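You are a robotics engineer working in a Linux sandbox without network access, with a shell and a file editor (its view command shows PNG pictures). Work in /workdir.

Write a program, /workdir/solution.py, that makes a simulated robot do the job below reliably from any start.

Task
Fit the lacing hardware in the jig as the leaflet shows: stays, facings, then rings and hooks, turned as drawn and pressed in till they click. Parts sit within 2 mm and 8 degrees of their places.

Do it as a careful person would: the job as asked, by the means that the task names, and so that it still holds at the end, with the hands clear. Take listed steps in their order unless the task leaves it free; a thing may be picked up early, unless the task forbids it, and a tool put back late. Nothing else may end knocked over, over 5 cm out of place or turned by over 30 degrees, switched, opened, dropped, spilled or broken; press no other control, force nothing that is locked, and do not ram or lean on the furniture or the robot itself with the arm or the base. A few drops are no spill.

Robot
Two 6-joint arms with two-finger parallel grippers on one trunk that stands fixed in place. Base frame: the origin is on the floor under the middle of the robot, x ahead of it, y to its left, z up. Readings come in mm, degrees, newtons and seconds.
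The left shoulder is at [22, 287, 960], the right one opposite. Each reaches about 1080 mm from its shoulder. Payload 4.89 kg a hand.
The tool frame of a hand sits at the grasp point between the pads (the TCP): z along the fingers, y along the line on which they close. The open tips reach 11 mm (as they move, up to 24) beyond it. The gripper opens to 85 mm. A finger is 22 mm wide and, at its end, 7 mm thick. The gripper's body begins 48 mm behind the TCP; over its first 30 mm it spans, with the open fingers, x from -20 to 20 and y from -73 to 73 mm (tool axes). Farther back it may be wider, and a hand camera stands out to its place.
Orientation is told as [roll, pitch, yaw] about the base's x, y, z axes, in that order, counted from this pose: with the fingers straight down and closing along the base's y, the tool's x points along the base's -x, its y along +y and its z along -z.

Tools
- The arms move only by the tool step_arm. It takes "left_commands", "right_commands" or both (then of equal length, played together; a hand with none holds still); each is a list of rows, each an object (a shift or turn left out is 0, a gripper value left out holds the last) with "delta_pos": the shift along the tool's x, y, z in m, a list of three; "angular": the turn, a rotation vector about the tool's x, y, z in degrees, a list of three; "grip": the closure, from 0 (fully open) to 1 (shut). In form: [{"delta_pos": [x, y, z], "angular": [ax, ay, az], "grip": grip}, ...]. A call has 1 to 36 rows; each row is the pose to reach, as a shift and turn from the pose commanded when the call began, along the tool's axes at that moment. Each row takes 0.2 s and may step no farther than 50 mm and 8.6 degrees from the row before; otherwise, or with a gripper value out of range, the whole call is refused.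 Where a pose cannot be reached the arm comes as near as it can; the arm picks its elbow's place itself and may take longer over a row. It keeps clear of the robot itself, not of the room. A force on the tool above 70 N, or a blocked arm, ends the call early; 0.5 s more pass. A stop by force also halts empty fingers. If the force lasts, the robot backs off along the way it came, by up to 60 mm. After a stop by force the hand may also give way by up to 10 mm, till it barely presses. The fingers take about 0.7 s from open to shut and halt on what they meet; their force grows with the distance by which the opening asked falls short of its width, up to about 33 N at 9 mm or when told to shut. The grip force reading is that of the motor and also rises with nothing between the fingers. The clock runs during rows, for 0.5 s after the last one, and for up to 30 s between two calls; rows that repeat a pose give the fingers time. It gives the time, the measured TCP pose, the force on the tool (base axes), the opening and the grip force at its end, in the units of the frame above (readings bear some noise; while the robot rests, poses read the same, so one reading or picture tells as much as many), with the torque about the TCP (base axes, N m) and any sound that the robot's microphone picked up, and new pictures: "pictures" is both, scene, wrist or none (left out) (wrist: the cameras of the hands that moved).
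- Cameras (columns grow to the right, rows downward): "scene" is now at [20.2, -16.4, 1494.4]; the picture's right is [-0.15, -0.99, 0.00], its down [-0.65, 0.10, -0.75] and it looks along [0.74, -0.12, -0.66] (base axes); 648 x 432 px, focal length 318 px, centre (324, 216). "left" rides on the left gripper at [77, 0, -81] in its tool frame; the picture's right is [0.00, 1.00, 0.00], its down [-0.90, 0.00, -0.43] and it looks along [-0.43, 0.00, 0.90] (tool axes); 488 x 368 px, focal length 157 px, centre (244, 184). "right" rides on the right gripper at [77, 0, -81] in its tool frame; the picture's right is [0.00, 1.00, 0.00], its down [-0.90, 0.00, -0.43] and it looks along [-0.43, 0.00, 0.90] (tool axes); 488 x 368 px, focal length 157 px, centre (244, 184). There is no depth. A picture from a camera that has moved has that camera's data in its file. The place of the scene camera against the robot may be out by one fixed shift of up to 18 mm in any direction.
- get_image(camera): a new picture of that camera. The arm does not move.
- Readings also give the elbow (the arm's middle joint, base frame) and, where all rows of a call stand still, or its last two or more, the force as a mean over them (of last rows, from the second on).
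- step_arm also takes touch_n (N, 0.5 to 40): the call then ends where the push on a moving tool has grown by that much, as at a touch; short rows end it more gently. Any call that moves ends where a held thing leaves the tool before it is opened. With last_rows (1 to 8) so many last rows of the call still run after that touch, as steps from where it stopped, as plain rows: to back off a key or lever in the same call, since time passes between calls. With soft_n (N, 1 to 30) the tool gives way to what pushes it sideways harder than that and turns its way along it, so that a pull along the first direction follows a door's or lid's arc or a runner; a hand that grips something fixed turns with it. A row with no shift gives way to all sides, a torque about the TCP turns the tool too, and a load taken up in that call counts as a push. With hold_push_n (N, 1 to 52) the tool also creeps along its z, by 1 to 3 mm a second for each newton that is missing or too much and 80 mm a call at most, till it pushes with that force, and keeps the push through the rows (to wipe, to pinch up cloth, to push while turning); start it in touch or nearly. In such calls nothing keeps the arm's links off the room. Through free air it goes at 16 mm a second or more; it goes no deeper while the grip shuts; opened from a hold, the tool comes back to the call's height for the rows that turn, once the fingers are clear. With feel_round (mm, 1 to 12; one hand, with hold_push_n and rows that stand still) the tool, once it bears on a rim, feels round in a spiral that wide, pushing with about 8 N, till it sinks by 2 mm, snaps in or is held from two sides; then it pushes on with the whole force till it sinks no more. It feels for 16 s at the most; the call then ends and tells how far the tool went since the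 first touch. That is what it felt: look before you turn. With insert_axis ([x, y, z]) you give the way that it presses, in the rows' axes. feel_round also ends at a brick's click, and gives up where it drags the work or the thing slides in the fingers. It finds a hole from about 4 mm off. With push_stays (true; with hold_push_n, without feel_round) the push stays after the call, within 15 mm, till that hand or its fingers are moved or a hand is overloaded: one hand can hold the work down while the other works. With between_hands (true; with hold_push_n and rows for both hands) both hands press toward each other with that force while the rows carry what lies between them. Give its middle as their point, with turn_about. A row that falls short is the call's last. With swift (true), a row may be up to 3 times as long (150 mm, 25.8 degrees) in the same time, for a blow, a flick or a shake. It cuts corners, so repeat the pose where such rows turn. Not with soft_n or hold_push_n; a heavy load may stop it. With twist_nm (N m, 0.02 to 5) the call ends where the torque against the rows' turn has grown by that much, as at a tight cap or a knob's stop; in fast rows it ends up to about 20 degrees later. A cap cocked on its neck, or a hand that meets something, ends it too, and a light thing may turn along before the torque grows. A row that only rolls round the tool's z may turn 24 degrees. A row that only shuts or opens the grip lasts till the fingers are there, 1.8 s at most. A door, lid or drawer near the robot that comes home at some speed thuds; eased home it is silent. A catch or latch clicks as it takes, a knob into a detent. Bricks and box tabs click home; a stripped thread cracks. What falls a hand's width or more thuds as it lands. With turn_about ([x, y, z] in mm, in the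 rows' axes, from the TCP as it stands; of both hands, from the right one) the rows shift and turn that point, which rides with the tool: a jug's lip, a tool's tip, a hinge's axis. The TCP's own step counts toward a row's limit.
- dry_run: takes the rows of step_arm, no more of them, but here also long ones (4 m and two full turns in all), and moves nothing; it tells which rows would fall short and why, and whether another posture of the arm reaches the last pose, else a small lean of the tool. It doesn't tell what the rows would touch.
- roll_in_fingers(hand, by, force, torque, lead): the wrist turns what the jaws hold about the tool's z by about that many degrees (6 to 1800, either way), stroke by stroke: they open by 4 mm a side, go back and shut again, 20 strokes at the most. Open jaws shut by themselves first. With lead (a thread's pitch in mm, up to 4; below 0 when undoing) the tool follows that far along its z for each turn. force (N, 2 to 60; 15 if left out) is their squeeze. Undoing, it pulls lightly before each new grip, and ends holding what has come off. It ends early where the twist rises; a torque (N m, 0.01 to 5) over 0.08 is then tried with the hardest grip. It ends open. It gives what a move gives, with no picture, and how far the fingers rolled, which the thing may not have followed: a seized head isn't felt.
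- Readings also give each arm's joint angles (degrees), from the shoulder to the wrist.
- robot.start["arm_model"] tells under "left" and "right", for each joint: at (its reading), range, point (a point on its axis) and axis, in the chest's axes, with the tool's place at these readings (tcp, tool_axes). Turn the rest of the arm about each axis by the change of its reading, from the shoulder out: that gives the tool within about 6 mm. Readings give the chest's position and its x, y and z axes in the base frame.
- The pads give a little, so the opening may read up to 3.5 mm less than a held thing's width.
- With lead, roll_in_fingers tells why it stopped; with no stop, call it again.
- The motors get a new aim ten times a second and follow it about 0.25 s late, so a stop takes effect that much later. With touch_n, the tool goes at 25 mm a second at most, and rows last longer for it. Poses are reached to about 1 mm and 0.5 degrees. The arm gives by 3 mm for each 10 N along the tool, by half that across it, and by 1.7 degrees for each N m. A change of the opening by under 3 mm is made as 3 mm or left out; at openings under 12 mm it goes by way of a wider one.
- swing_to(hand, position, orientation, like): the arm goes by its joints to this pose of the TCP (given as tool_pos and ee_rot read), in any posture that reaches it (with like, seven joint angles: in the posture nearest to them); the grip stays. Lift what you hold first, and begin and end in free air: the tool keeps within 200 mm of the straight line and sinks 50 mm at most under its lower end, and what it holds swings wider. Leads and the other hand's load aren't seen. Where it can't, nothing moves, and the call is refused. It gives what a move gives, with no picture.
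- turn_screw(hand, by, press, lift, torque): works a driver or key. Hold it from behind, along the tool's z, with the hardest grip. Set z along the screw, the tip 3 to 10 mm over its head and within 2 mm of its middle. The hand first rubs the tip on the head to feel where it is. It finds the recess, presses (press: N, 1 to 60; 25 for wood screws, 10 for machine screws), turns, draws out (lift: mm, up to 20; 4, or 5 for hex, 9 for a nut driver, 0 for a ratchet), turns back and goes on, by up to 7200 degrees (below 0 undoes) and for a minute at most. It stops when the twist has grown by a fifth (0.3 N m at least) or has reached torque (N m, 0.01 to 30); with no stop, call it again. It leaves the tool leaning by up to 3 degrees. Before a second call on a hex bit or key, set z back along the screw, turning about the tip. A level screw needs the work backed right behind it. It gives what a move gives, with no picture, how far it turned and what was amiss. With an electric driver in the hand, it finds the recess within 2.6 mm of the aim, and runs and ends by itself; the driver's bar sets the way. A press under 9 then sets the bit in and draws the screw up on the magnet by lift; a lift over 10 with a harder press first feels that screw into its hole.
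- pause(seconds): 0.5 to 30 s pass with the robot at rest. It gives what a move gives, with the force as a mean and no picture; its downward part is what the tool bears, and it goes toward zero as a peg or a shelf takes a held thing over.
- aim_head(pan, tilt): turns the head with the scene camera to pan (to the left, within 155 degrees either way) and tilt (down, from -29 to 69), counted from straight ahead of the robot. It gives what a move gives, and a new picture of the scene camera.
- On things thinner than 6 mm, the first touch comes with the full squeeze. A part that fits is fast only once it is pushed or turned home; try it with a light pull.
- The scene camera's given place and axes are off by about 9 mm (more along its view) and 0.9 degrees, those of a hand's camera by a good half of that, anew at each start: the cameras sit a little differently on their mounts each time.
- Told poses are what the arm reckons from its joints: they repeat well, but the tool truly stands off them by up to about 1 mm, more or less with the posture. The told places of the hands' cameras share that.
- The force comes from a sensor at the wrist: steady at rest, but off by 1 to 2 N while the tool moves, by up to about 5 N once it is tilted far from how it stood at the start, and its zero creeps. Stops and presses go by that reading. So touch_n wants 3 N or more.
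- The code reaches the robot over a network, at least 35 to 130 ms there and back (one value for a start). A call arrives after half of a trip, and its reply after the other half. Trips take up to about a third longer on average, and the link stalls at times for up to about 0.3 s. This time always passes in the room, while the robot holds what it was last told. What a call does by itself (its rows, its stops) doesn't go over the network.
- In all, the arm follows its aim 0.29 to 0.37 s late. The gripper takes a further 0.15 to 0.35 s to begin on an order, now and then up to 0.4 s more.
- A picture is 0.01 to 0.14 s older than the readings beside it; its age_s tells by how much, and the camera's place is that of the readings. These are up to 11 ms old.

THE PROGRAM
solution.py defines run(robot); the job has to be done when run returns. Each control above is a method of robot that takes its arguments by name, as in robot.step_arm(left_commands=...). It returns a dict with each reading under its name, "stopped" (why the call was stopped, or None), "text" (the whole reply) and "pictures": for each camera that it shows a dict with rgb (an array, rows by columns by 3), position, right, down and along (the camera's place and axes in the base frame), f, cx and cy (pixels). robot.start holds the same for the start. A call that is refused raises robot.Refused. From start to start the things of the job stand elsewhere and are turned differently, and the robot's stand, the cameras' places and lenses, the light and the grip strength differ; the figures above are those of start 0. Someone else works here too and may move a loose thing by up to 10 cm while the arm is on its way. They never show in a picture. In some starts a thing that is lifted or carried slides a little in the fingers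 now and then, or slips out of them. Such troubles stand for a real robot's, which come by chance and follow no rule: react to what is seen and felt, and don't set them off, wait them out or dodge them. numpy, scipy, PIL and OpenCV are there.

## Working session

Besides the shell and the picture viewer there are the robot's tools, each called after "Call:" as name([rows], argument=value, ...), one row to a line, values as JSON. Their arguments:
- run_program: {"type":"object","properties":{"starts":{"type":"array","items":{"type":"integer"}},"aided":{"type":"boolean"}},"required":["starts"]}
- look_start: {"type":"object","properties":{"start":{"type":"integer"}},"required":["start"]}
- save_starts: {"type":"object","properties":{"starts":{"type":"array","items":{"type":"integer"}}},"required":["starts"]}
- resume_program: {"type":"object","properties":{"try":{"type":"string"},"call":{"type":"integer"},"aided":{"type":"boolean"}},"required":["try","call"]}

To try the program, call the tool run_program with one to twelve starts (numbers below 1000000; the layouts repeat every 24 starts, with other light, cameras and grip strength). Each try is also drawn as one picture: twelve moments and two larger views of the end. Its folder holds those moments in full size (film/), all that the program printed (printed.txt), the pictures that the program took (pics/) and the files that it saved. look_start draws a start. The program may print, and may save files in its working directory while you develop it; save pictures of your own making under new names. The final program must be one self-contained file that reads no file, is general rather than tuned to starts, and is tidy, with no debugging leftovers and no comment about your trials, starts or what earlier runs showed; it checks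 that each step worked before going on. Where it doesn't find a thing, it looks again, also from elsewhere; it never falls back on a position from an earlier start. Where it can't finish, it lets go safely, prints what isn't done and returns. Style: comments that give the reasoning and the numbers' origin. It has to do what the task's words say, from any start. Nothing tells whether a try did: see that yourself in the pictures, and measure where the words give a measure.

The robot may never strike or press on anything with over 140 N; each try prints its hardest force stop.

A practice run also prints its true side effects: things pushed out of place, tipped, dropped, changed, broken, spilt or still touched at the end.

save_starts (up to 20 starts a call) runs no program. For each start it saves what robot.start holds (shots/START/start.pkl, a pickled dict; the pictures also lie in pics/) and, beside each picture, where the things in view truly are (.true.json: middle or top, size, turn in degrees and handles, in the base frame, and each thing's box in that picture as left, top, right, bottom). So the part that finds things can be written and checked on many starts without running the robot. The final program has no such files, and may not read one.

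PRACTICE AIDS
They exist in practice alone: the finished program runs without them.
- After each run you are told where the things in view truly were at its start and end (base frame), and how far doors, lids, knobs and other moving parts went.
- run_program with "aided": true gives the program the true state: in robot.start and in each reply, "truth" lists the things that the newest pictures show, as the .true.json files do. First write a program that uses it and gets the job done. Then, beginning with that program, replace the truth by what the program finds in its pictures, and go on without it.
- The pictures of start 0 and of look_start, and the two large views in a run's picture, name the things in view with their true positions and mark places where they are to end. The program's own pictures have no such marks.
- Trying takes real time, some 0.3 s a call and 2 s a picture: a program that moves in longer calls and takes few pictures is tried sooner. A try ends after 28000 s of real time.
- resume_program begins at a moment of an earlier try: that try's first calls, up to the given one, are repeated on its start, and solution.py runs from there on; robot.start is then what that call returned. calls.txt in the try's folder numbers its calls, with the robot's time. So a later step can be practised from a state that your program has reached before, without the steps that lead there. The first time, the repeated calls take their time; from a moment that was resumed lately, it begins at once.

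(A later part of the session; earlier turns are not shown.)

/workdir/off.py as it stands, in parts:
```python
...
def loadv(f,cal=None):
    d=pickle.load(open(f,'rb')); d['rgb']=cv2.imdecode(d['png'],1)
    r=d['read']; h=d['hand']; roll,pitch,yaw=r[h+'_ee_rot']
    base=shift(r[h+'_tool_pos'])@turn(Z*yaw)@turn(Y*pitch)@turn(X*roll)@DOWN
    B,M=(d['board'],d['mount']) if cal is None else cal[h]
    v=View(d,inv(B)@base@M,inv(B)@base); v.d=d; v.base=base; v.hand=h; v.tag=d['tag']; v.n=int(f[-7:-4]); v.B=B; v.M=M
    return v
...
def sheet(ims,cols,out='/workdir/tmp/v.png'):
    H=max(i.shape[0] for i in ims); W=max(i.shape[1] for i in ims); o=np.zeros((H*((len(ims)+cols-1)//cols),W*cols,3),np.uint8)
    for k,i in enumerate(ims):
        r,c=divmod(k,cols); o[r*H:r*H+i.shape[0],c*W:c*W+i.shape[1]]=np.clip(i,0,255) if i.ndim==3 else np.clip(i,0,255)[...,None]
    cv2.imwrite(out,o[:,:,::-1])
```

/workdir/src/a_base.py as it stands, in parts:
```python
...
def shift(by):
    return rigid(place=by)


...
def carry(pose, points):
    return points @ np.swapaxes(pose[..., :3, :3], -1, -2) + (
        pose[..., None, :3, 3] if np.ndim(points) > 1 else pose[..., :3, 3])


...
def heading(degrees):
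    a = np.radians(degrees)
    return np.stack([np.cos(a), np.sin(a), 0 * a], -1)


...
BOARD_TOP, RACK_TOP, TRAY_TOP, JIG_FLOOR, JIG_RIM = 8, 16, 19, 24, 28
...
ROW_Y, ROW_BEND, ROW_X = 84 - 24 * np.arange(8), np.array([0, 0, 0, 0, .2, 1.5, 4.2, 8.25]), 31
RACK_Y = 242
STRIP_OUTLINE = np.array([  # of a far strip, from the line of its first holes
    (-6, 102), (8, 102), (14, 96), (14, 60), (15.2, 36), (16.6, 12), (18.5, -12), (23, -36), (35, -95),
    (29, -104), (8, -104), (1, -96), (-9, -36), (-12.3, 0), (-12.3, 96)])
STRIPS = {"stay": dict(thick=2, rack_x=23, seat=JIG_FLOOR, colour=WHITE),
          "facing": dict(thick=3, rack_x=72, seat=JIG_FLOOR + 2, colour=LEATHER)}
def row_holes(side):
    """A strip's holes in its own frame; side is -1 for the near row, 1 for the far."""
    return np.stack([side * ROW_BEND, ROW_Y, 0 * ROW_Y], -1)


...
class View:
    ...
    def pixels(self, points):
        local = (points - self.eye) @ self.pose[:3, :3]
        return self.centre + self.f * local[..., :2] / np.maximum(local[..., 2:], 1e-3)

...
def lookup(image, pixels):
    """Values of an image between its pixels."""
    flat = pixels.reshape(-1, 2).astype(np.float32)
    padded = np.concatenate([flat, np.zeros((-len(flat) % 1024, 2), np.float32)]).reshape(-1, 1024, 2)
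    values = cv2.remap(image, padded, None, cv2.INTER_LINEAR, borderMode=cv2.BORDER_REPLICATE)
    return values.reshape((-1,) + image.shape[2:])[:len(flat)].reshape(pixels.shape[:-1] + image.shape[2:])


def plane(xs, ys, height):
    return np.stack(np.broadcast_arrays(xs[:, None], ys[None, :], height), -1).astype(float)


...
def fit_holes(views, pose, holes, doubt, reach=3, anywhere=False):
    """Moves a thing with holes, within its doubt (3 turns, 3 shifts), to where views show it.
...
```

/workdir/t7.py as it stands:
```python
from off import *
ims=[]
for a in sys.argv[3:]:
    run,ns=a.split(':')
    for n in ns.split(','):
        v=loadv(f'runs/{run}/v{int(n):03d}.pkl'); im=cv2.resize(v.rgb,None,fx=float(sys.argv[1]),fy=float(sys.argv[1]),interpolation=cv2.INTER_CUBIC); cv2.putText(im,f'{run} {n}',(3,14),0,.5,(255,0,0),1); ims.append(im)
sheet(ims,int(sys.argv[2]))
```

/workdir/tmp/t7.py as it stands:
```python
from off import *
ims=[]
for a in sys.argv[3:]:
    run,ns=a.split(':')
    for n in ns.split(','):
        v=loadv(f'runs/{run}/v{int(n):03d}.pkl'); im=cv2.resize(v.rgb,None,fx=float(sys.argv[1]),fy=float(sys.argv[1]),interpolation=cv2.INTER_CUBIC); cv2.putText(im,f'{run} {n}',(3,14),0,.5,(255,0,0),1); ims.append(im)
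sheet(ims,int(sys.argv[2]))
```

View /workdir/tmp/v.png

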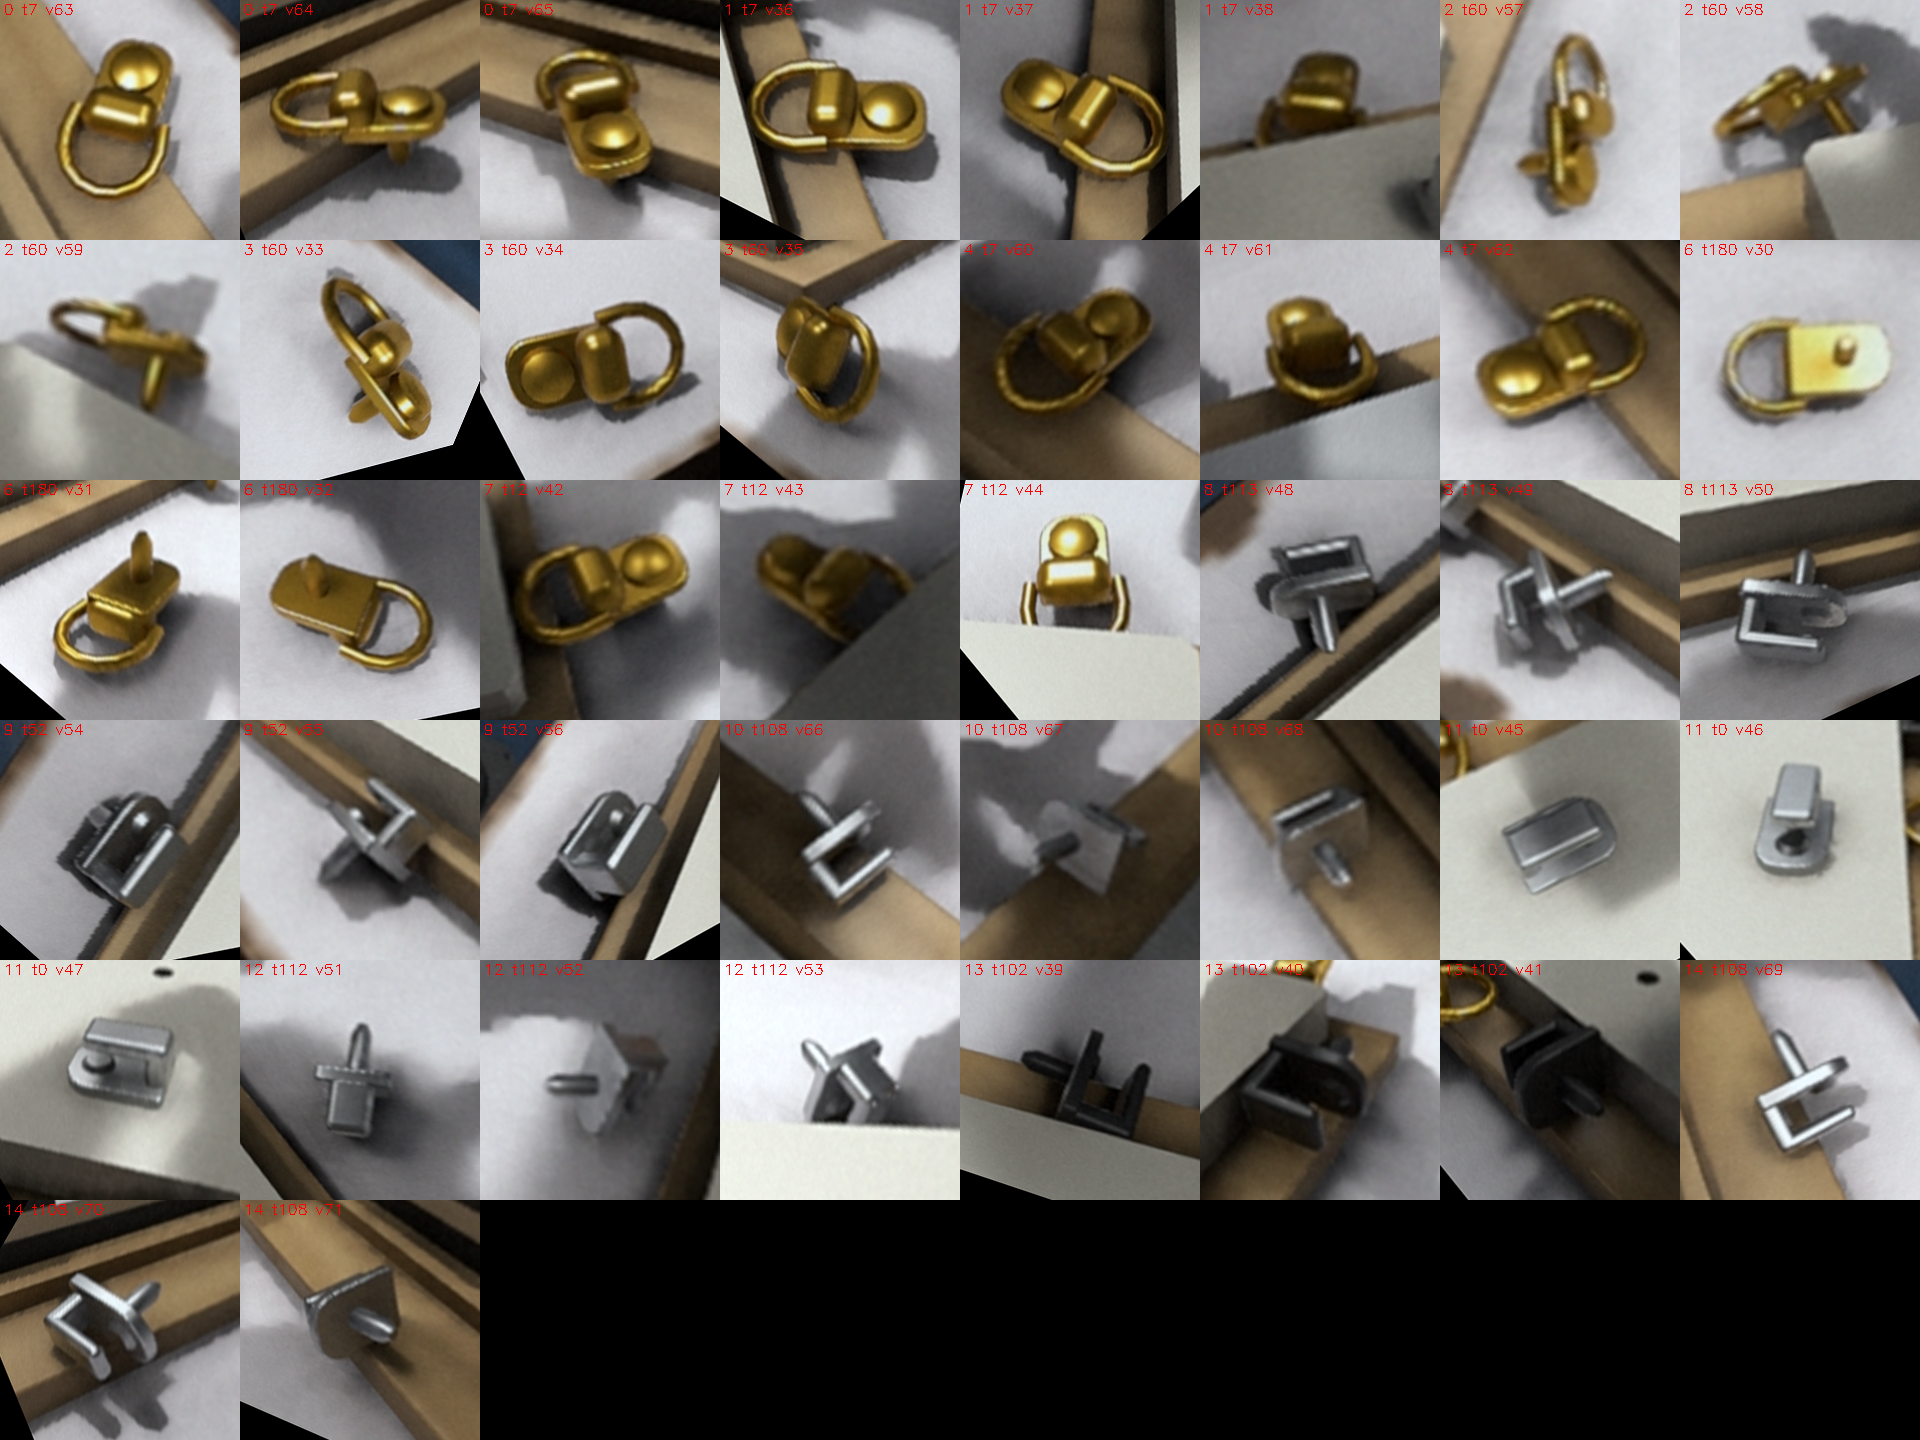

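```bash
cd /workdir && for r in 010_start0 010_start3; do echo == $r; cut -c1-260 runs/$r/printed.txt | head -75; done
```

```text
== 010_start0
left [  -0.02    0.04    0.11  732.41 -119.44  760.04] [-0.    0.51 -0.3  -2.39  3.02 -8.15]
right [   0.05   -0.04   -0.18  732.88 -119.39  760.  ] [-0.29 -0.27 -0.09 -1.44 -5.44  1.36]
STATE cal.pkl time 48.8
stay -1 rack [  0.08  -0.01  -0.09 -22.71 242.06  18.29] 8
touch False
[60] at [-23.51 273.98  39.42] F [-0.1, 0.1, 0.7] [-0.01, -0.04, 0.0] w 38.5 0.0 None {}
[61] grip [-23.51 273.98  39.52] F [0.3, 0.4, 0.7] [-0.1, 0.02, 0.01] w 27.3 33.3 None {}
[63] up [-23.93 274.07  68.72] F [0.4, 0.1, -0.6] [-0.02, 0.04, 0.01] w 27.3 32.7 None {}
held [-0.  0. -0.  0. -0.  0.] 0
[67] over [-32.58  32.29  53.75] F [0.0, -0.5, 0.5] [0.07, -0.02, 0.01] w 27.3 33.1 None {}
held [-0.  0. -0.  0. -0. -0.] 0
jig [ 0.    0.   -0.05 -0.19 -0.02  0.05] 7
miss [ 0.12 -0.04 -0.26 -0.35  0.32  4.56]
touch False miss [-0.08 -0.04 -0.26 -0.34  0.15  1.77]
[72] down [-32.68  32.19  48.65] F [0.5, 0.0, 2.1] [-0.09, 0.06, -0.01] w 27.3 33.0 None {}
strip [-0.08 -0.04 -0.31 -0.54  0.16  1.83] 0
[74] open [-32.78  32.19  48.55] F [0.6, -0.1, 0.5] [0.01, 0.08, 0.01] w 38.5 0.1 None {}
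strip [-1.76 -0.02  0.56  0.19 -8.9   3.41] 4
strip [-1.7  -0.05  0.56  0.11 -8.9   3.28] 8
[('white backing stay', array([-42.45, -10.48,  26.93]), -89.0, 2), ('leather facing', array([-82.96, 240.6 ,  16.97]), -90.0, 0), ('white backing stay', array([ 34.04, 240.37,  17.05]), 90.0, 0), ('leather facing', array([ 83.04, 240.28,  17.08]), 90.0, 0)]
stay 1 rack [  0.04  -0.    -0.02  23.13 242.18  18.6 ] 8
touch False
[83] at [ 24.49 274.69  38.95] F [0.1, -0.1, 0.6] [0.0, 0.0, 0.01] w 38.5 0.1 None {}
[84] grip [ 24.19 273.89  39.25] F [0.0, -0.2, 0.9] [0.01, -0.02, 0.01] w 28.0 32.5 None {}
[86] up [ 24.27 274.28  68.85] F [0.0, 0.2, -0.3] [-0.01, -0.02, 0.0] w 28.0 33.5 None {}
held [ 0.11 -0.   -1.15 -1.16 -0.25  0.15] 6
[90] over [32.32 32.57 52.79] F [-0.3, -0.3, 0.2] [0.04, -0.05, 0.01] w 28.0 33.0 None {}
held [ 0.21 -0.04 -0.99 -1.12 -0.28 -0.01] 8
jig [0. 0. 0. 0. 0. 0.] 0
miss [ 0.03 -0.18 -0.29 -0.86  0.09  5.41]
touch False miss [ 0.03 -0.18 -0.19 -0.   -0.21  1.51]
[94] down [32.92 32.17 48.29] F [-0.2, 0.5, 1.0] [-0.05, 0.01, 0.03] w 28.0 32.7 None {}
strip [ 0.05 -0.18 -0.2  -0.04 -0.25  1.54] 8
[96] open [32.92 32.27 47.79] F [0.0, 0.2, 0.9] [-0.02, -0.01, 0.01] w 38.5 0.0 None {}
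strip [-0.03 -0.17  0.05  0.14 -0.19  0.4 ] 8
strip [ 0.01 -0.14  0.03  0.18 -0.26  0.39] 16
[('white backing stay', array([-42.45, -10.48,  26.93]), -89.0, 2), ('leather facing', array([-82.96, 240.6 ,  16.97]), -90.0, 0), ('white backing stay', array([42.57, -1.65, 24.99]), 90.0, 0), ('leather facing', array([ 83.04, 240.28,  17.08]), 90.0, 0)]
facing -1 rack [ -0.06  -0.01  -0.15 -71.77 242.52  18.8 ] 8
touch False
[106] at [-73.71 274.17  39.89] F [-0.4, -0.5, 0.2] [0.07, -0.07, 0.02] w 38.5 0.1 None {}
[107] grip [-73.71 274.17  39.89] F [-0.5, -0.1, 0.2] [0.04, -0.08, 0.02] w 27.6 32.5 None {}
[109] up [-72.53 274.46  69.29] F [-0.4, -0.1, -0.3] [0.03, -0.05, 0.01] w 27.6 33.0 None {}
held [ 0.07 -0.    1.02  1.08 -2.14  0.39] 4
[113] over [-32.48  34.59  53.25] F [-0.7, 0.5, 0.2] [-0.06, -0.09, 0.02] w 27.6 33.2 None {}
held [-0.37 -0.    1.04  0.9  -2.46  0.32] 3
jig [-0.   -0.    0.02  0.24 -0.27  0.16] 7
miss [-0.06  0.06 -0.2  -0.26  0.38  2.95]
touch False miss [-0.06  0.06 -0.2  -0.46  0.19  2.25]
[117] down [-32.68  34.29  51.65] F [-0.5, 0.0, 1.3] [-0.02, -0.12, 0.0] w 27.6 33.2 None {}
strip [-1.36  0.06  0.03 -0.19  1.68  2.45] 2
[119] open [-32.47  34.19  50.55] F [-0.3, 0.0, 0.5] [0.01, -0.05, 0.01] w 38.5 0.0 None {}
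strip [-0.68  0.06  0.36  0.35 -0.14  2.63] 2
strip [-0.36  0.06  0.26  0.21  3.31 -0.82] 3
[('white backing stay', array([-41.45, -10.48,  26.93]), -89.0, 2), ('leather facing', array([-42.43,  -1.48,  29.93]), -90.0, 2), ('white backing stay', array([42.57, -1.65, 24.99]), 90.0, 0), ('leather facing', array([ 83.04, 240.28,  17.08]), 90.0, 0)]
facing 1 rack [ -0.38   0.02   0.    72.27 241.78  19.21] 8
touch False
[128] at [ 73.29 273.79  39.98] F [-0.1, -0.1, 0.9] [0.02, -0.02, 0.01] w 38.5 0.1 None {}
[130] grip [ 73.19 273.79  39.88] F [0.0, -0.1, 0.7] [0.03, 0.0, 0.01] w 28.0 32.9 None {}
[131] up [ 73.67 273.88  69.48] F [-0.6, 0.1, -0.2] [0.0, -0.09, 0.0] w 28.0 32.5 None {}
held [ 0.71 -0.1  -1.05 -1.06  0.06  0.22] 6
[136] over [33.32 32.17 53.19] F [-0.4, 0.2, 0.5] [-0.03, -0.06, 0.03] w 28.0 33.1 None {}
held [ 0.34 -0.09 -0.98 -1.18  0.17 -0.61] 8
jig [-0.    0.   -0.15 -0.59 -0.01  2.81] 1
miss [ 0.15 -0.13 -0.14 -0.07  0.13  2.2 ]
touch False miss [ 0.15 -0.13 -0.14 -0.17  0.33  1.  ]
[139] down [32.32 32.17 53.69] F [-0.6, -0.3, 0.3] [0.04, -0.1, 0.0] w 28.0 32.5 None {}
strip [ 0.4  -0.15 -0.06 -0.48  0.06  3.79] 7
[141] open [32.32 32.17 53.79] F [-0.8, -0.2, 0.4] [0.03, -0.13, 0.0] w 38.5 0.0 None {}
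strip [ 0.34 -0.08 -0.07 -0.3  -0.01  0.31] 5
strip [ 0.4  -0.05 -0.04 -0.34 -0.06  0.28] 12
[('white backing stay', array([-41.45, -10.48,  26.93]), -89.0, 2), ('leather facing', array([-42.43,  -1.48,  29.93]), -90.0, 2), ('white backing stay', array([42.57, -1.65, 24.99]), 90.0, 0), ('leather facing', array([41.57, -1.64, 27.99]), 90.0, 0)]
STATE strips.pkl time 144.2
== 010_start3
left [ -0.    -0.01   0.04 682.41 -69.57 760.13] [ 0.23 -0.27 -0.   -0.17  3.93  4.81]
right [  0.03  -0.08  -0.06 682.06 -70.05 759.76] [-0.63  0.55 -0.16 -2.11  4.01 -0.22]
STATE cal.pkl time 48.9
stay -1 rack [ -0.04   0.    -0.01 -22.88 242.16  18.19] 8
touch False
[59] at [-23.89 274.38  38.99] F [0.2, 0.2, -0.3] [-0.02, 0.02, 0.02] w 38.0 0.0 None {}
[61] grip [-23.79 274.48  38.89] F [0.5, 0.1, 0.7] [0.0, 0.07, 0.01] w 27.7 36.8 None {}
[63] up [-24.08 274.58  68.89] F [-0.1, -0.1, -0.8] [0.02, -0.02, -0.01] w 27.7 37.2 None {}
held [-0.  0.  0.  0.  0.  0.] 0
[67] over [-32.27  32.19  53.47] F [0.7, -0.4, -0.1] [0.07, 0.09, 0.02] w 27.7 36.9 None {}
held [-0.  0.  0.  0. -0.  0.] 0
jig [-0.   -0.    0.1  -0.13  0.02 -0.02] 7
miss [-0.1  -0.29 -0.05  0.29  0.29  4.69]
touch True miss [-0.1   0.21 -0.15 -0.14  0.19  1.58]
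[72] down [-32.47  32.19  48.37] F [1.2, 0.5, 0.6] [-0.06, 0.1, -0.02] w 27.7 37.0 stopped in row 10 (left hand): the force on the tool changed {}
strip [-0.1   0.21 -0.04 -0.27  0.05  1.55] 0
[74] open [-32.47  32.09  48.37] F [1.1, 0.3, 0.2] [-0.02, 0.14, 0.02] w 38.4 0.1 None {}
strip [-1.54  0.22  0.73  0.58 -6.63  2.88] 5
strip [-1.33  0.08  0.72  0.65 -6.64  2.69] 11
[('white backing stay', array([-42.41,  -8.4 ,  26.87]), -89.0, 2), ('leather facing', array([-83.21, 240.63,  16.89]), -90.0, 0), ('white backing stay', array([ 33.78, 240.54,  16.88]), 90.0, 0), ('leather facing', array([ 82.78, 240.5 ,  16.87]), 90.0, 0)]
stay 1 rack [ -0.04   0.    -0.01  22.97 242.07  18.06] 8
touch False
[82] at [ 24.11 274.15  38.88] F [0.9, 0.2, 0.1] [-0.02, 0.12, 0.02] w 38.4 0.0 None {}
[84] grip [ 25.01 274.25  38.78] F [0.9, 0.2, 0.3] [-0.04, 0.12, 0.02] w 27.7 37.0 None {}
[86] up [ 24.52 274.04  68.68] F [1.4, 0.1, -0.6] [-0.02, 0.19, -0.01] w 27.7 36.1 None {}
held [-0. -0.  0.  0.  0.  0.] 0
[90] over [32.03 31.84 53.36] F [0.6, -0.2, -0.1] [0.05, 0.07, 0.03] w 27.7 36.5 None {}
held [ 0.97 -0.   -1.36 -1.77 -6.92 -0.2 ] 2
jig [0. 0. 0. 0. 0. 0.] 0
miss [ 0.07  0.3  -0.01  0.38 -0.27  4.53]
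touch False miss [-0.13  0.29 -0.01  0.28  0.16  1.76]
[97] down [33.53 39.54 48.06] F [1.0, 0.5, 0.5] [-0.17, 0.09, 0.01] w 27.7 37.5 None {}
strip [-1.26  0.28  0.53  0.99  0.76  2.4 ] 7
[99] open [33.43 39.34 47.76] F [1.0, 0.1, 0.1] [0.0, 0.12, 0.01] w 38.4 0.1 None {}
strip [-0.28  0.28  0.59  0.74  0.39  1.54] 7
strip [-0.29  0.21  0.63  0.85  0.36  1.53] 15
[('white backing stay', array([-42.41,  -8.4 ,  26.87]), -89.0, 2), ('leather facing', array([-83.21, 240.63,  16.89]), -90.0, 0), ('white backing stay', array([42.6 , -1.47, 27.86]), 91.0, 6), ('leather facing', array([ 82.78, 240.5 ,  16.87]), 90.0, 0)]
facing -1 rack [ -0.17  -0.01  -0.   -71.83 242.12  18.5 ] 8
touch False
[108] at [-72.59 273.82  38.69] F [0.7, 0.4, 0.7] [-0.04, 0.09, 0.02] w 38.4 0.1 None {}
[109] grip [-72.59 273.92  38.69] F [0.4, 0.4, 0.4] [-0.06, 0.07, 0.01] w 28.1 37.0 None {}
[111] up [-73.28 274.32  69.19] F [1.1, 0.2, -0.7] [-0.03, 0.15, 0.0] w 28.1 37.2 None {}
held [ 0.42  0.01 -0.31  0.46 -0.21  0.3 ] 4
[116] over [-32.97  32.49  53.07] F [0.7, 0.3, 0.2] [-0.03, 0.09, 0.01] w 28.1 37.1 None {}
held [ 0.1   0.01  1.    1.6  -0.15  0.26] 3
jig [-0.   -0.    0.7   0.9  -0.2   1.59] 6
miss [ 0.2   0.11  0.05 -0.15 -0.16  3.41]
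touch False miss [-0.1   0.12  0.05 -0.35 -0.26  1.98]
[119] down [-33.17  31.39  52.57] F [0.4, -0.6, 1.4] [-0.07, 0.03, 0.0] w 28.1 37.1 None {}
strip [-0.11  0.12  0.75  0.5  -0.39  3.61] 2
[121] open [-32.97  32.29  51.47] F [1.2, 0.4, 0.6] [-0.06, 0.14, 0.0] w 38.4 0.0 None {}
strip [-0.79  0.11  0.34  0.02 -1.66  3.79] 2
strip [-1.48  0.11  0.32 -0.03 -2.78  5.74] 2
[('white backing stay', array([-42.41,  -8.4 ,  26.87]), -89.0, 2), ('leather facing', array([-42.4 ,  -1.4 ,  29.87]), -90.0, 2), ('white backing stay', array([42.6 , -1.47, 27.86]), 91.0, 6), ('leather facing', array([ 82.78, 240.5 ,  16.87]), 90.0, 0)]
facing 1 rack [ -0.17   0.01   0.03  72.02 242.2   18.84] 8
touch False
[130] at [ 73.72 274.81  39.67] F [1.1, 0.3, -0.1] [-0.04, 0.13, 0.02] w 38.4 0.0 None {}
[132] grip [ 73.61 274.81  39.57] F [0.6, 0.1, 0.1] [-0.01, 0.08, 0.02] w 27.7 37.0 None {}
[134] up [ 73.92 274.21  69.47] F [0.2, 0.1, -1.2] [0.0, 0.01, -0.02] w 27.7 37.0 None {}
held [ 0. -0. -0.  0. -0. -0.] 0
[138] over [32.03 31.54 53.56] F [1.2, 0.2, -0.1] [-0.05, 0.14, 0.02] w 27.7 37.2 None {}
held [ 0.35 -0.   -1.23 -1.32 -4.9  -1.18] 2
jig [-0.    0.   -0.71 -0.04 -1.26  3.21] 3
miss [ 0.25  0.11 -0.26 -0.72 -0.08  2.67]
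touch False miss [0.35 0.11 0.34 0.46 0.05 0.6 ]
[143] down [33.53 35.34 54.36] F [0.3, -0.4, 0.1] [0.09, 0.02, 0.01] w 27.7 36.9 None {}
strip [-1.02  0.1   0.04  0.8  -2.86  6.77] 3
[145] open [33.53 35.24 54.46] F [0.5, -0.5, 0.1] [0.08, 0.05, 0.01] w 38.4 0.1 None {}
strip [-1.77  0.1   0.01  0.87 -5.48  6.66] 2
strip [ 0.62  0.1   0.13  0.76 -2.49  0.74] 5
[('white backing stay', array([-42.41,  -8.4 ,  26.87]), -89.0, 2), ('leather facing', array([-42.4 ,  -1.4 ,  29.87]), -90.0, 2), ('white backing stay', array([42.6 , -1.47, 27.86]), 91.0, 5), ('leather facing', array([42.6 , -4.47, 29.86]), 90.0, 5)]
STATE strips.pkl time 147.9
```

```bash
cd /workdir && tail -22 runs/013_start0/printed.txt | cut -c1-420; python3 t7.py 1 4 010_start0:15,16,17,18,19,20,27,28,29,30,31,32
```

```text
STATE over.pkl time 319.0
[322] rim [ 33.97 -33.75  62.4 ] F [0.9, 0.0, 0.3] [0.03, 0.12, 0.0] w 16.8 33.0 stopped in row 8 (right hand): the force on the tool changed {}
[328] felt [-1.63  0.64 -0.04] [ 30.57 -35.36  53.91] F [1.0, -0.5, 1.8] [0.04, 0.06, 0.01] w 16.8 32.8 stopped in row 2 (right hand): it sank and bears again, or i {'the right tool went since the first touch': [-3.4, -1.6, -8.6], 'heard': 'snap'}
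os: [763.3, -154.9, 813.9]
right_ee_rot: [0.9, -0.2, -90.3]
right_force: [1.0, -0.5, 1.8]
right_mean force: [0.3, -0.06, 7.8]
right_torque: [0.04, 0.06, 0.01]
right_width: 16.8
right_grasp_force: 32.8
right_joint angles: [10.5, 45.3, 0.0, 76.2, 122.4, 90.3, 100.8]
right_elbow: [356.1, -357.9, 1259.1]
right joints allow a turn about the tool's z of: [70.0, -270.0]
the right tool went since the first touch: [-3.4, -1.6, -8.6]
chest position: [-0.1, 0.1, 960.2]
chest axes: [[1.0, 0.0, 0.0001], [0.0, 1.0, 0.0], [-0.0001, 0.0, 1.0]]
head pan, tilt: [-8.8, 41.1]
heard: snap
stopped in row 2 (right hand): it sank and bears again, or is held from two sides; the commanded pose is now the measured one
[(array([ 31.25, -35.48,  30.01]), 90.0, 0)]
[329]  [ 30.57 -35.36  53.91] F [1.0, -0.3, 0.6] [0.03, 0.08, 0.02] w 16.8 32.6 None {}
[(array([ 32.26, -36.48,  30.01]), 90.0, 0)]
```

View /workdir/tmp/v.png

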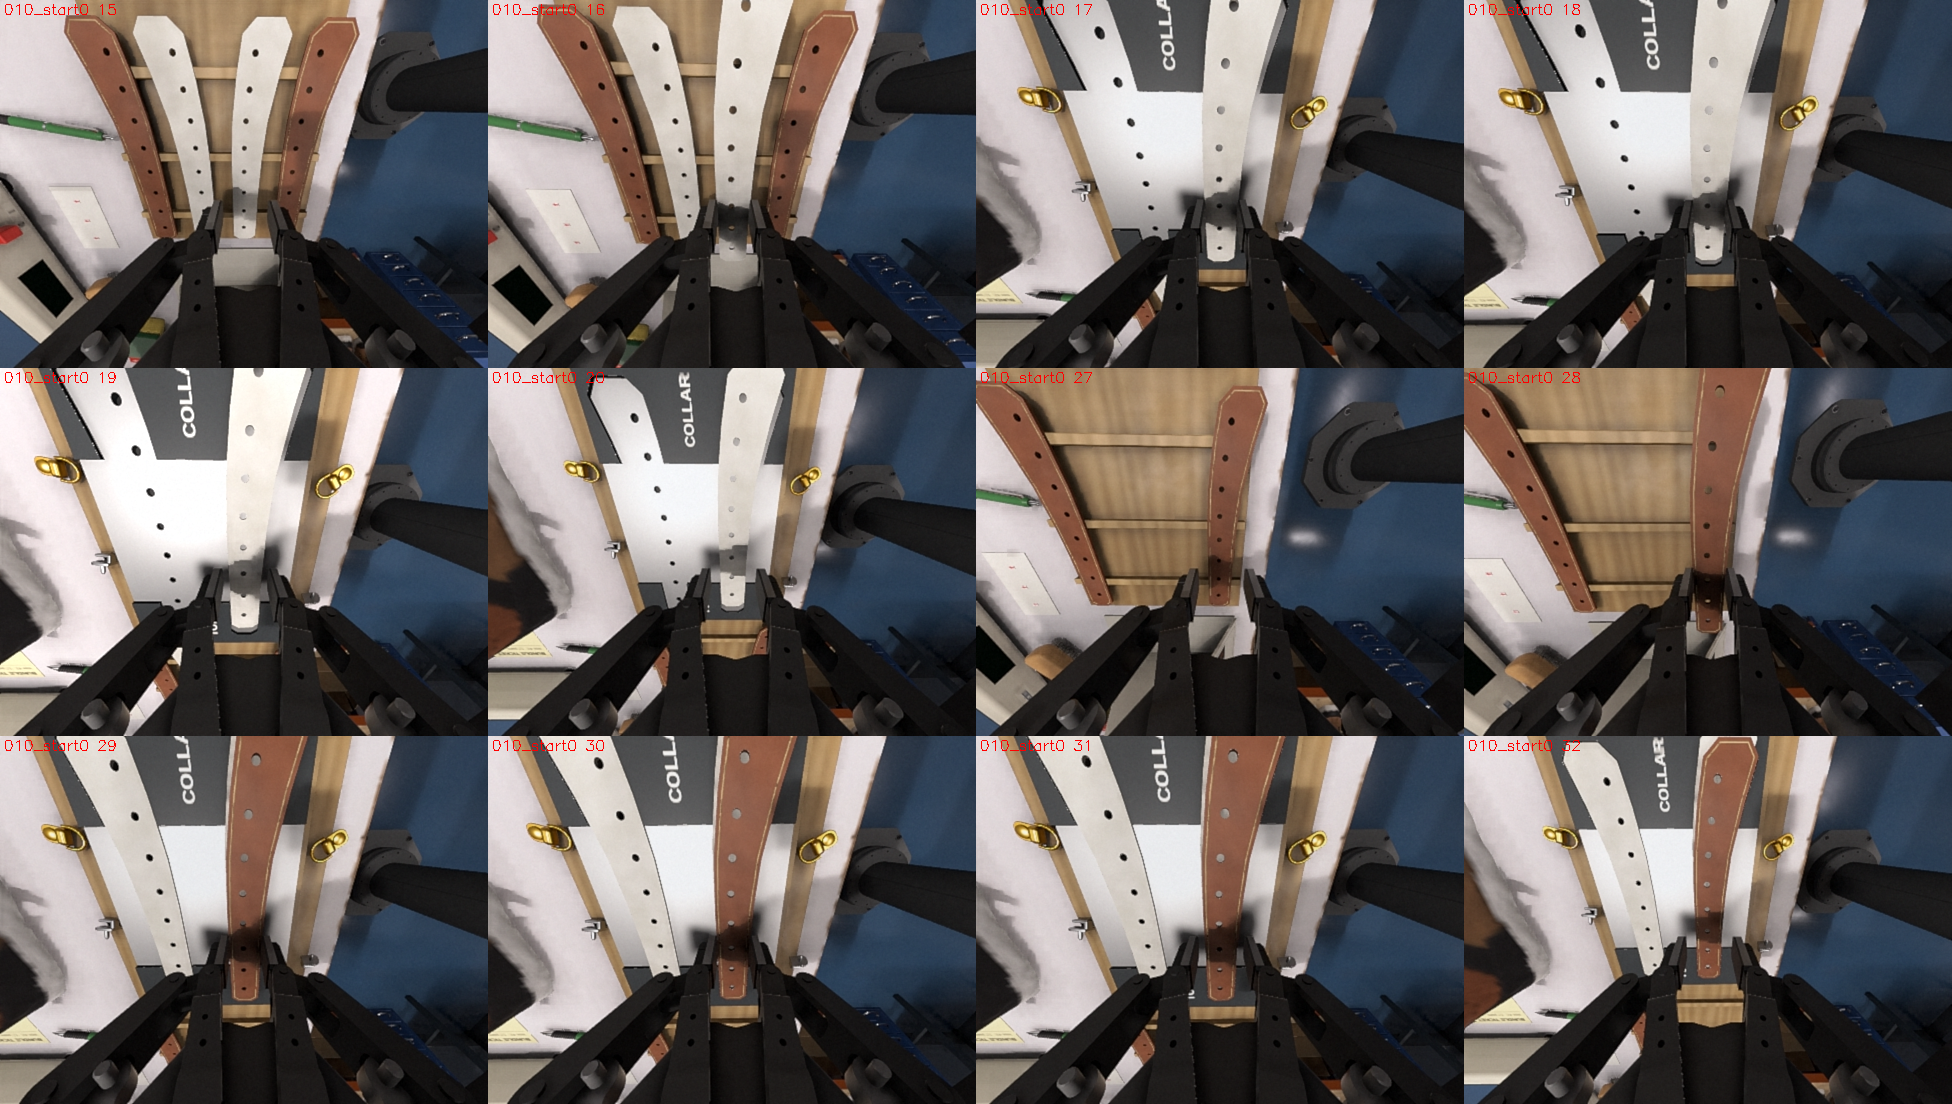

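```bash
cd /workdir && cat > tmp/so.py <<'E'
from off import *
ims=[]
for run,n,kind,side in (('010_start0',15,'stay',-1),('010_start0',21,'stay',1),('010_start0',27,'facing',-1),('010_start0',33,'facing',1),('010_start3',21,'stay',1),('010_start3',33,'facing',1)):
    v=loadv(f'runs/{run}/v{n:03d}.pkl'); S=STRIPS[kind]
    at=shift((side*S['rack_x'],RACK_Y,RACK_TOP+S['thick']))
    at,c=fit_holes([v],at,row_holes(side),np.array([.01,.01,5,5,5,.01]),6,True); print(c,at[:3,3],v.eye)
    xs=np.arange(-20,42,.125); ys=np.arange(-110,110,.125)
    P=plane(xs,ys,0)*(side,1,1)
    im=cv2.remap(v.rgb,v.pixels(carry(at,P)).astype(np.float32),None,cv2.INTER_CUBIC)
    im=np.ascontiguousarray(im)
    pts=((STRIP_OUTLINE-(xs[0],ys[0]))/.125)[:,::-1]
    cv2.polylines(im,[np.rint(pts).astype(np.int32)],True,(0,0,255),1)
    for h in row_holes(1): cv2.circle(im,(int((h[1]-ys[0])/.125),int((h[0]-xs[0])/.125)),17,(0,255,0),1)
    ims.append(im)
sheet(ims[:4],1)
E
PYTHONPATH=$PYTHONPATH:. python3 tmp/so.py
```

```text
8 [-22.72 242.09  18.  ] [-21.72 195.99 168.02]
8 [ 23.12 242.24  18.  ] [ 26.46 196.18 168.68]
8 [-71.77 242.5   19.  ] [-71.4  196.56 168.72]
8 [ 72.28 241.7   19.  ] [ 76.01 196.08 169.21]
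8 [ 22.97 242.06  18.  ] [ 24.32 203.09 156.95]
8 [ 72.02 242.16  19.  ] [ 73.94 202.68 158.27]
```

View /workdir/tmp/v.png

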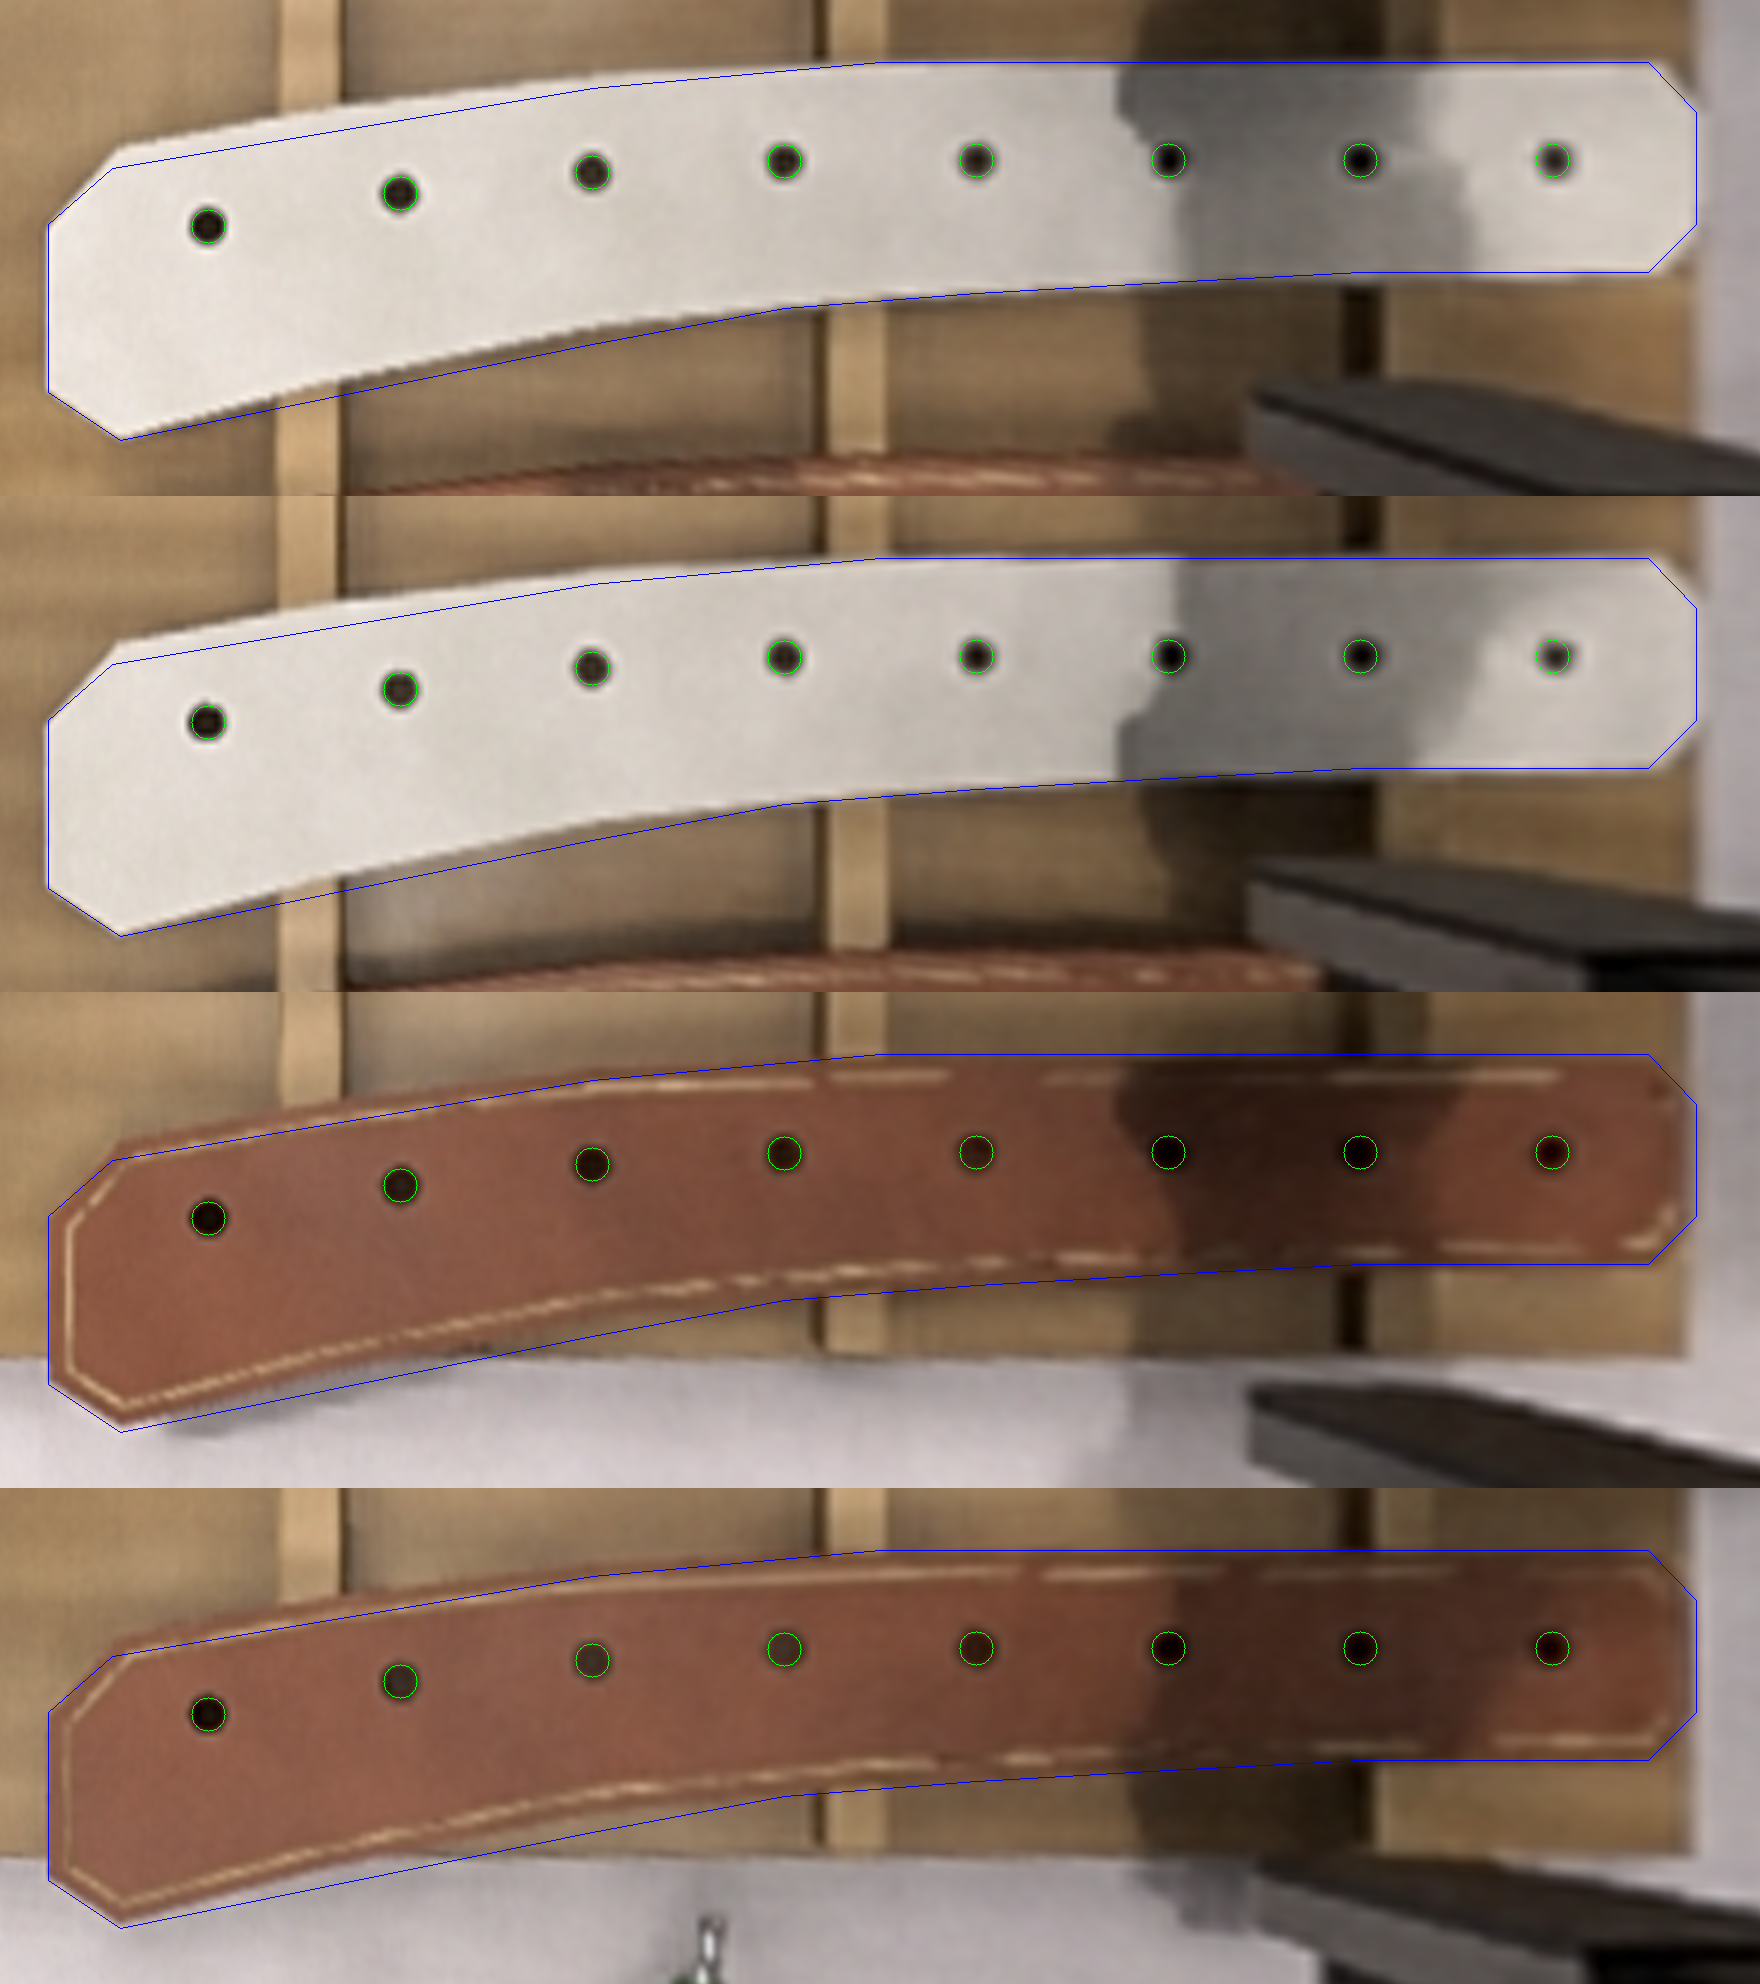

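```bash
cd /workdir && cat > tmp/so2.py <<'E'
from off import *
xs=np.arange(-20,42,.125); ys=np.arange(-110,110,.125); A=[]
for r in (0,2,3,4):
  for n,kind,side in ((15,'stay',-1),(21,'stay',1)):
    try: v=loadv(f'runs/010_start{r}/v{n:03d}.pkl')
    except Exception: continue
    S=STRIPS[kind]
    at=shift((side*S['rack_x'],RACK_Y,RACK_TOP+S['thick']))
    at,c=fit_holes([v],at,row_holes(side),np.array([.01,.01,5,5,5,.01]),6,True)
    if c<8: continue
    P=plane(xs,ys,0)*(side,1,1)
    A.append(cv2.remap(v.rgb.astype(np.float32),v.pixels(carry(at,P)).astype(np.float32),None,cv2.INTER_CUBIC))
print(len(A)); im=np.mean(A,0); b=im[...,2]
g=cv2.GaussianBlur(b,(0,0),2); gx=np.gradient(g,axis=0); gy=np.gradient(g,axis=1)
for y in list(range(-102,-90,2))+list(range(-90,92,6))+[94,96,98,100]:
    j=int((y-ys[0])/.125); c=gx[:,j-4:j+5].mean(1); h=np.interp(y,ROW_Y[::-1],ROW_BEND[::-1])
    lo=np.where(xs<h-3.5,c,0); hi=np.where(xs>h+4,c,0)
    print(y,xs[lo.argmax()],xs[hi.argmin()],end=' | ')
print(); i=int((18-xs[0])/.125); print(ys[gy[i-30:i+30].mean(0)[:200].argmax()]); i=int((1-xs[0])/.125); print(ys[-200:][gy[i-30:i+30].mean(0)[-200:].argmin()])
for h in row_holes(1):
    rr=np.arange(0,4,.1); p=h+rr[:,None,None]*heading(np.arange(0,360,10))
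    pr=lookup(b,np.stack([(p[...,1]-ys[0])/.125,(p[...,0]-xs[0])/.125],-1)).mean(1); print(round(rr[np.diff(pr).argmax()]+.05,2),end=' ')
E
PYTHONPATH=$PYTHONPATH:. python3 tmp/so2.py
```

```text
8
-102 4.625 30.375 | -100 3.875 31.625 | -98 1.5 32.875 | -96 -0.75 34.25 | -94 -1.875 34.5 | -92 -2.25 34.0 | -90 -2.625 33.375 | -84 -3.75 31.75 | -78 -5.0 30.25 | -72 -6.0 28.375 | -66 -7.0 27.25 | -60 -7.75 25.875 | -54 -8.375 24.625 | -48 -9.25 23.375 | -42 -9.875 22.125 | -36 -10.75 21.0 | -30 -11.0 20.125 | -24 -11.25 19.625 | -18 -11.5 19.0 | -12 -11.75 18.5 | -6 -12.0 17.875 | 0 -12.25 17.25 | 6 -12.25 17.0 | 12 -12.25 16.75 | 18 -12.25 16.375 | 24 -12.25 16.125 | 30 -12.25 15.875 | 36 -12.25 15.5 | 42 -12.125 15.375 | 48 -12.25 15.125 | 54 -12.375 15.0 | 60 -12.625 15.125 | 66 -12.125 14.75 | 72 -12.125 14.625 | 78 -12.125 14.625 | 84 -12.25 14.625 | 90 -12.25 14.5 | 94 -12.25 14.375 | 96 -12.25 14.125 | 98 -11.625 13.75 | 100 -10.125 11.375 | 
-104.375
102.375
2.05 1.65 1.85 2.05 2.05 2.05 2.15 2.15 
```

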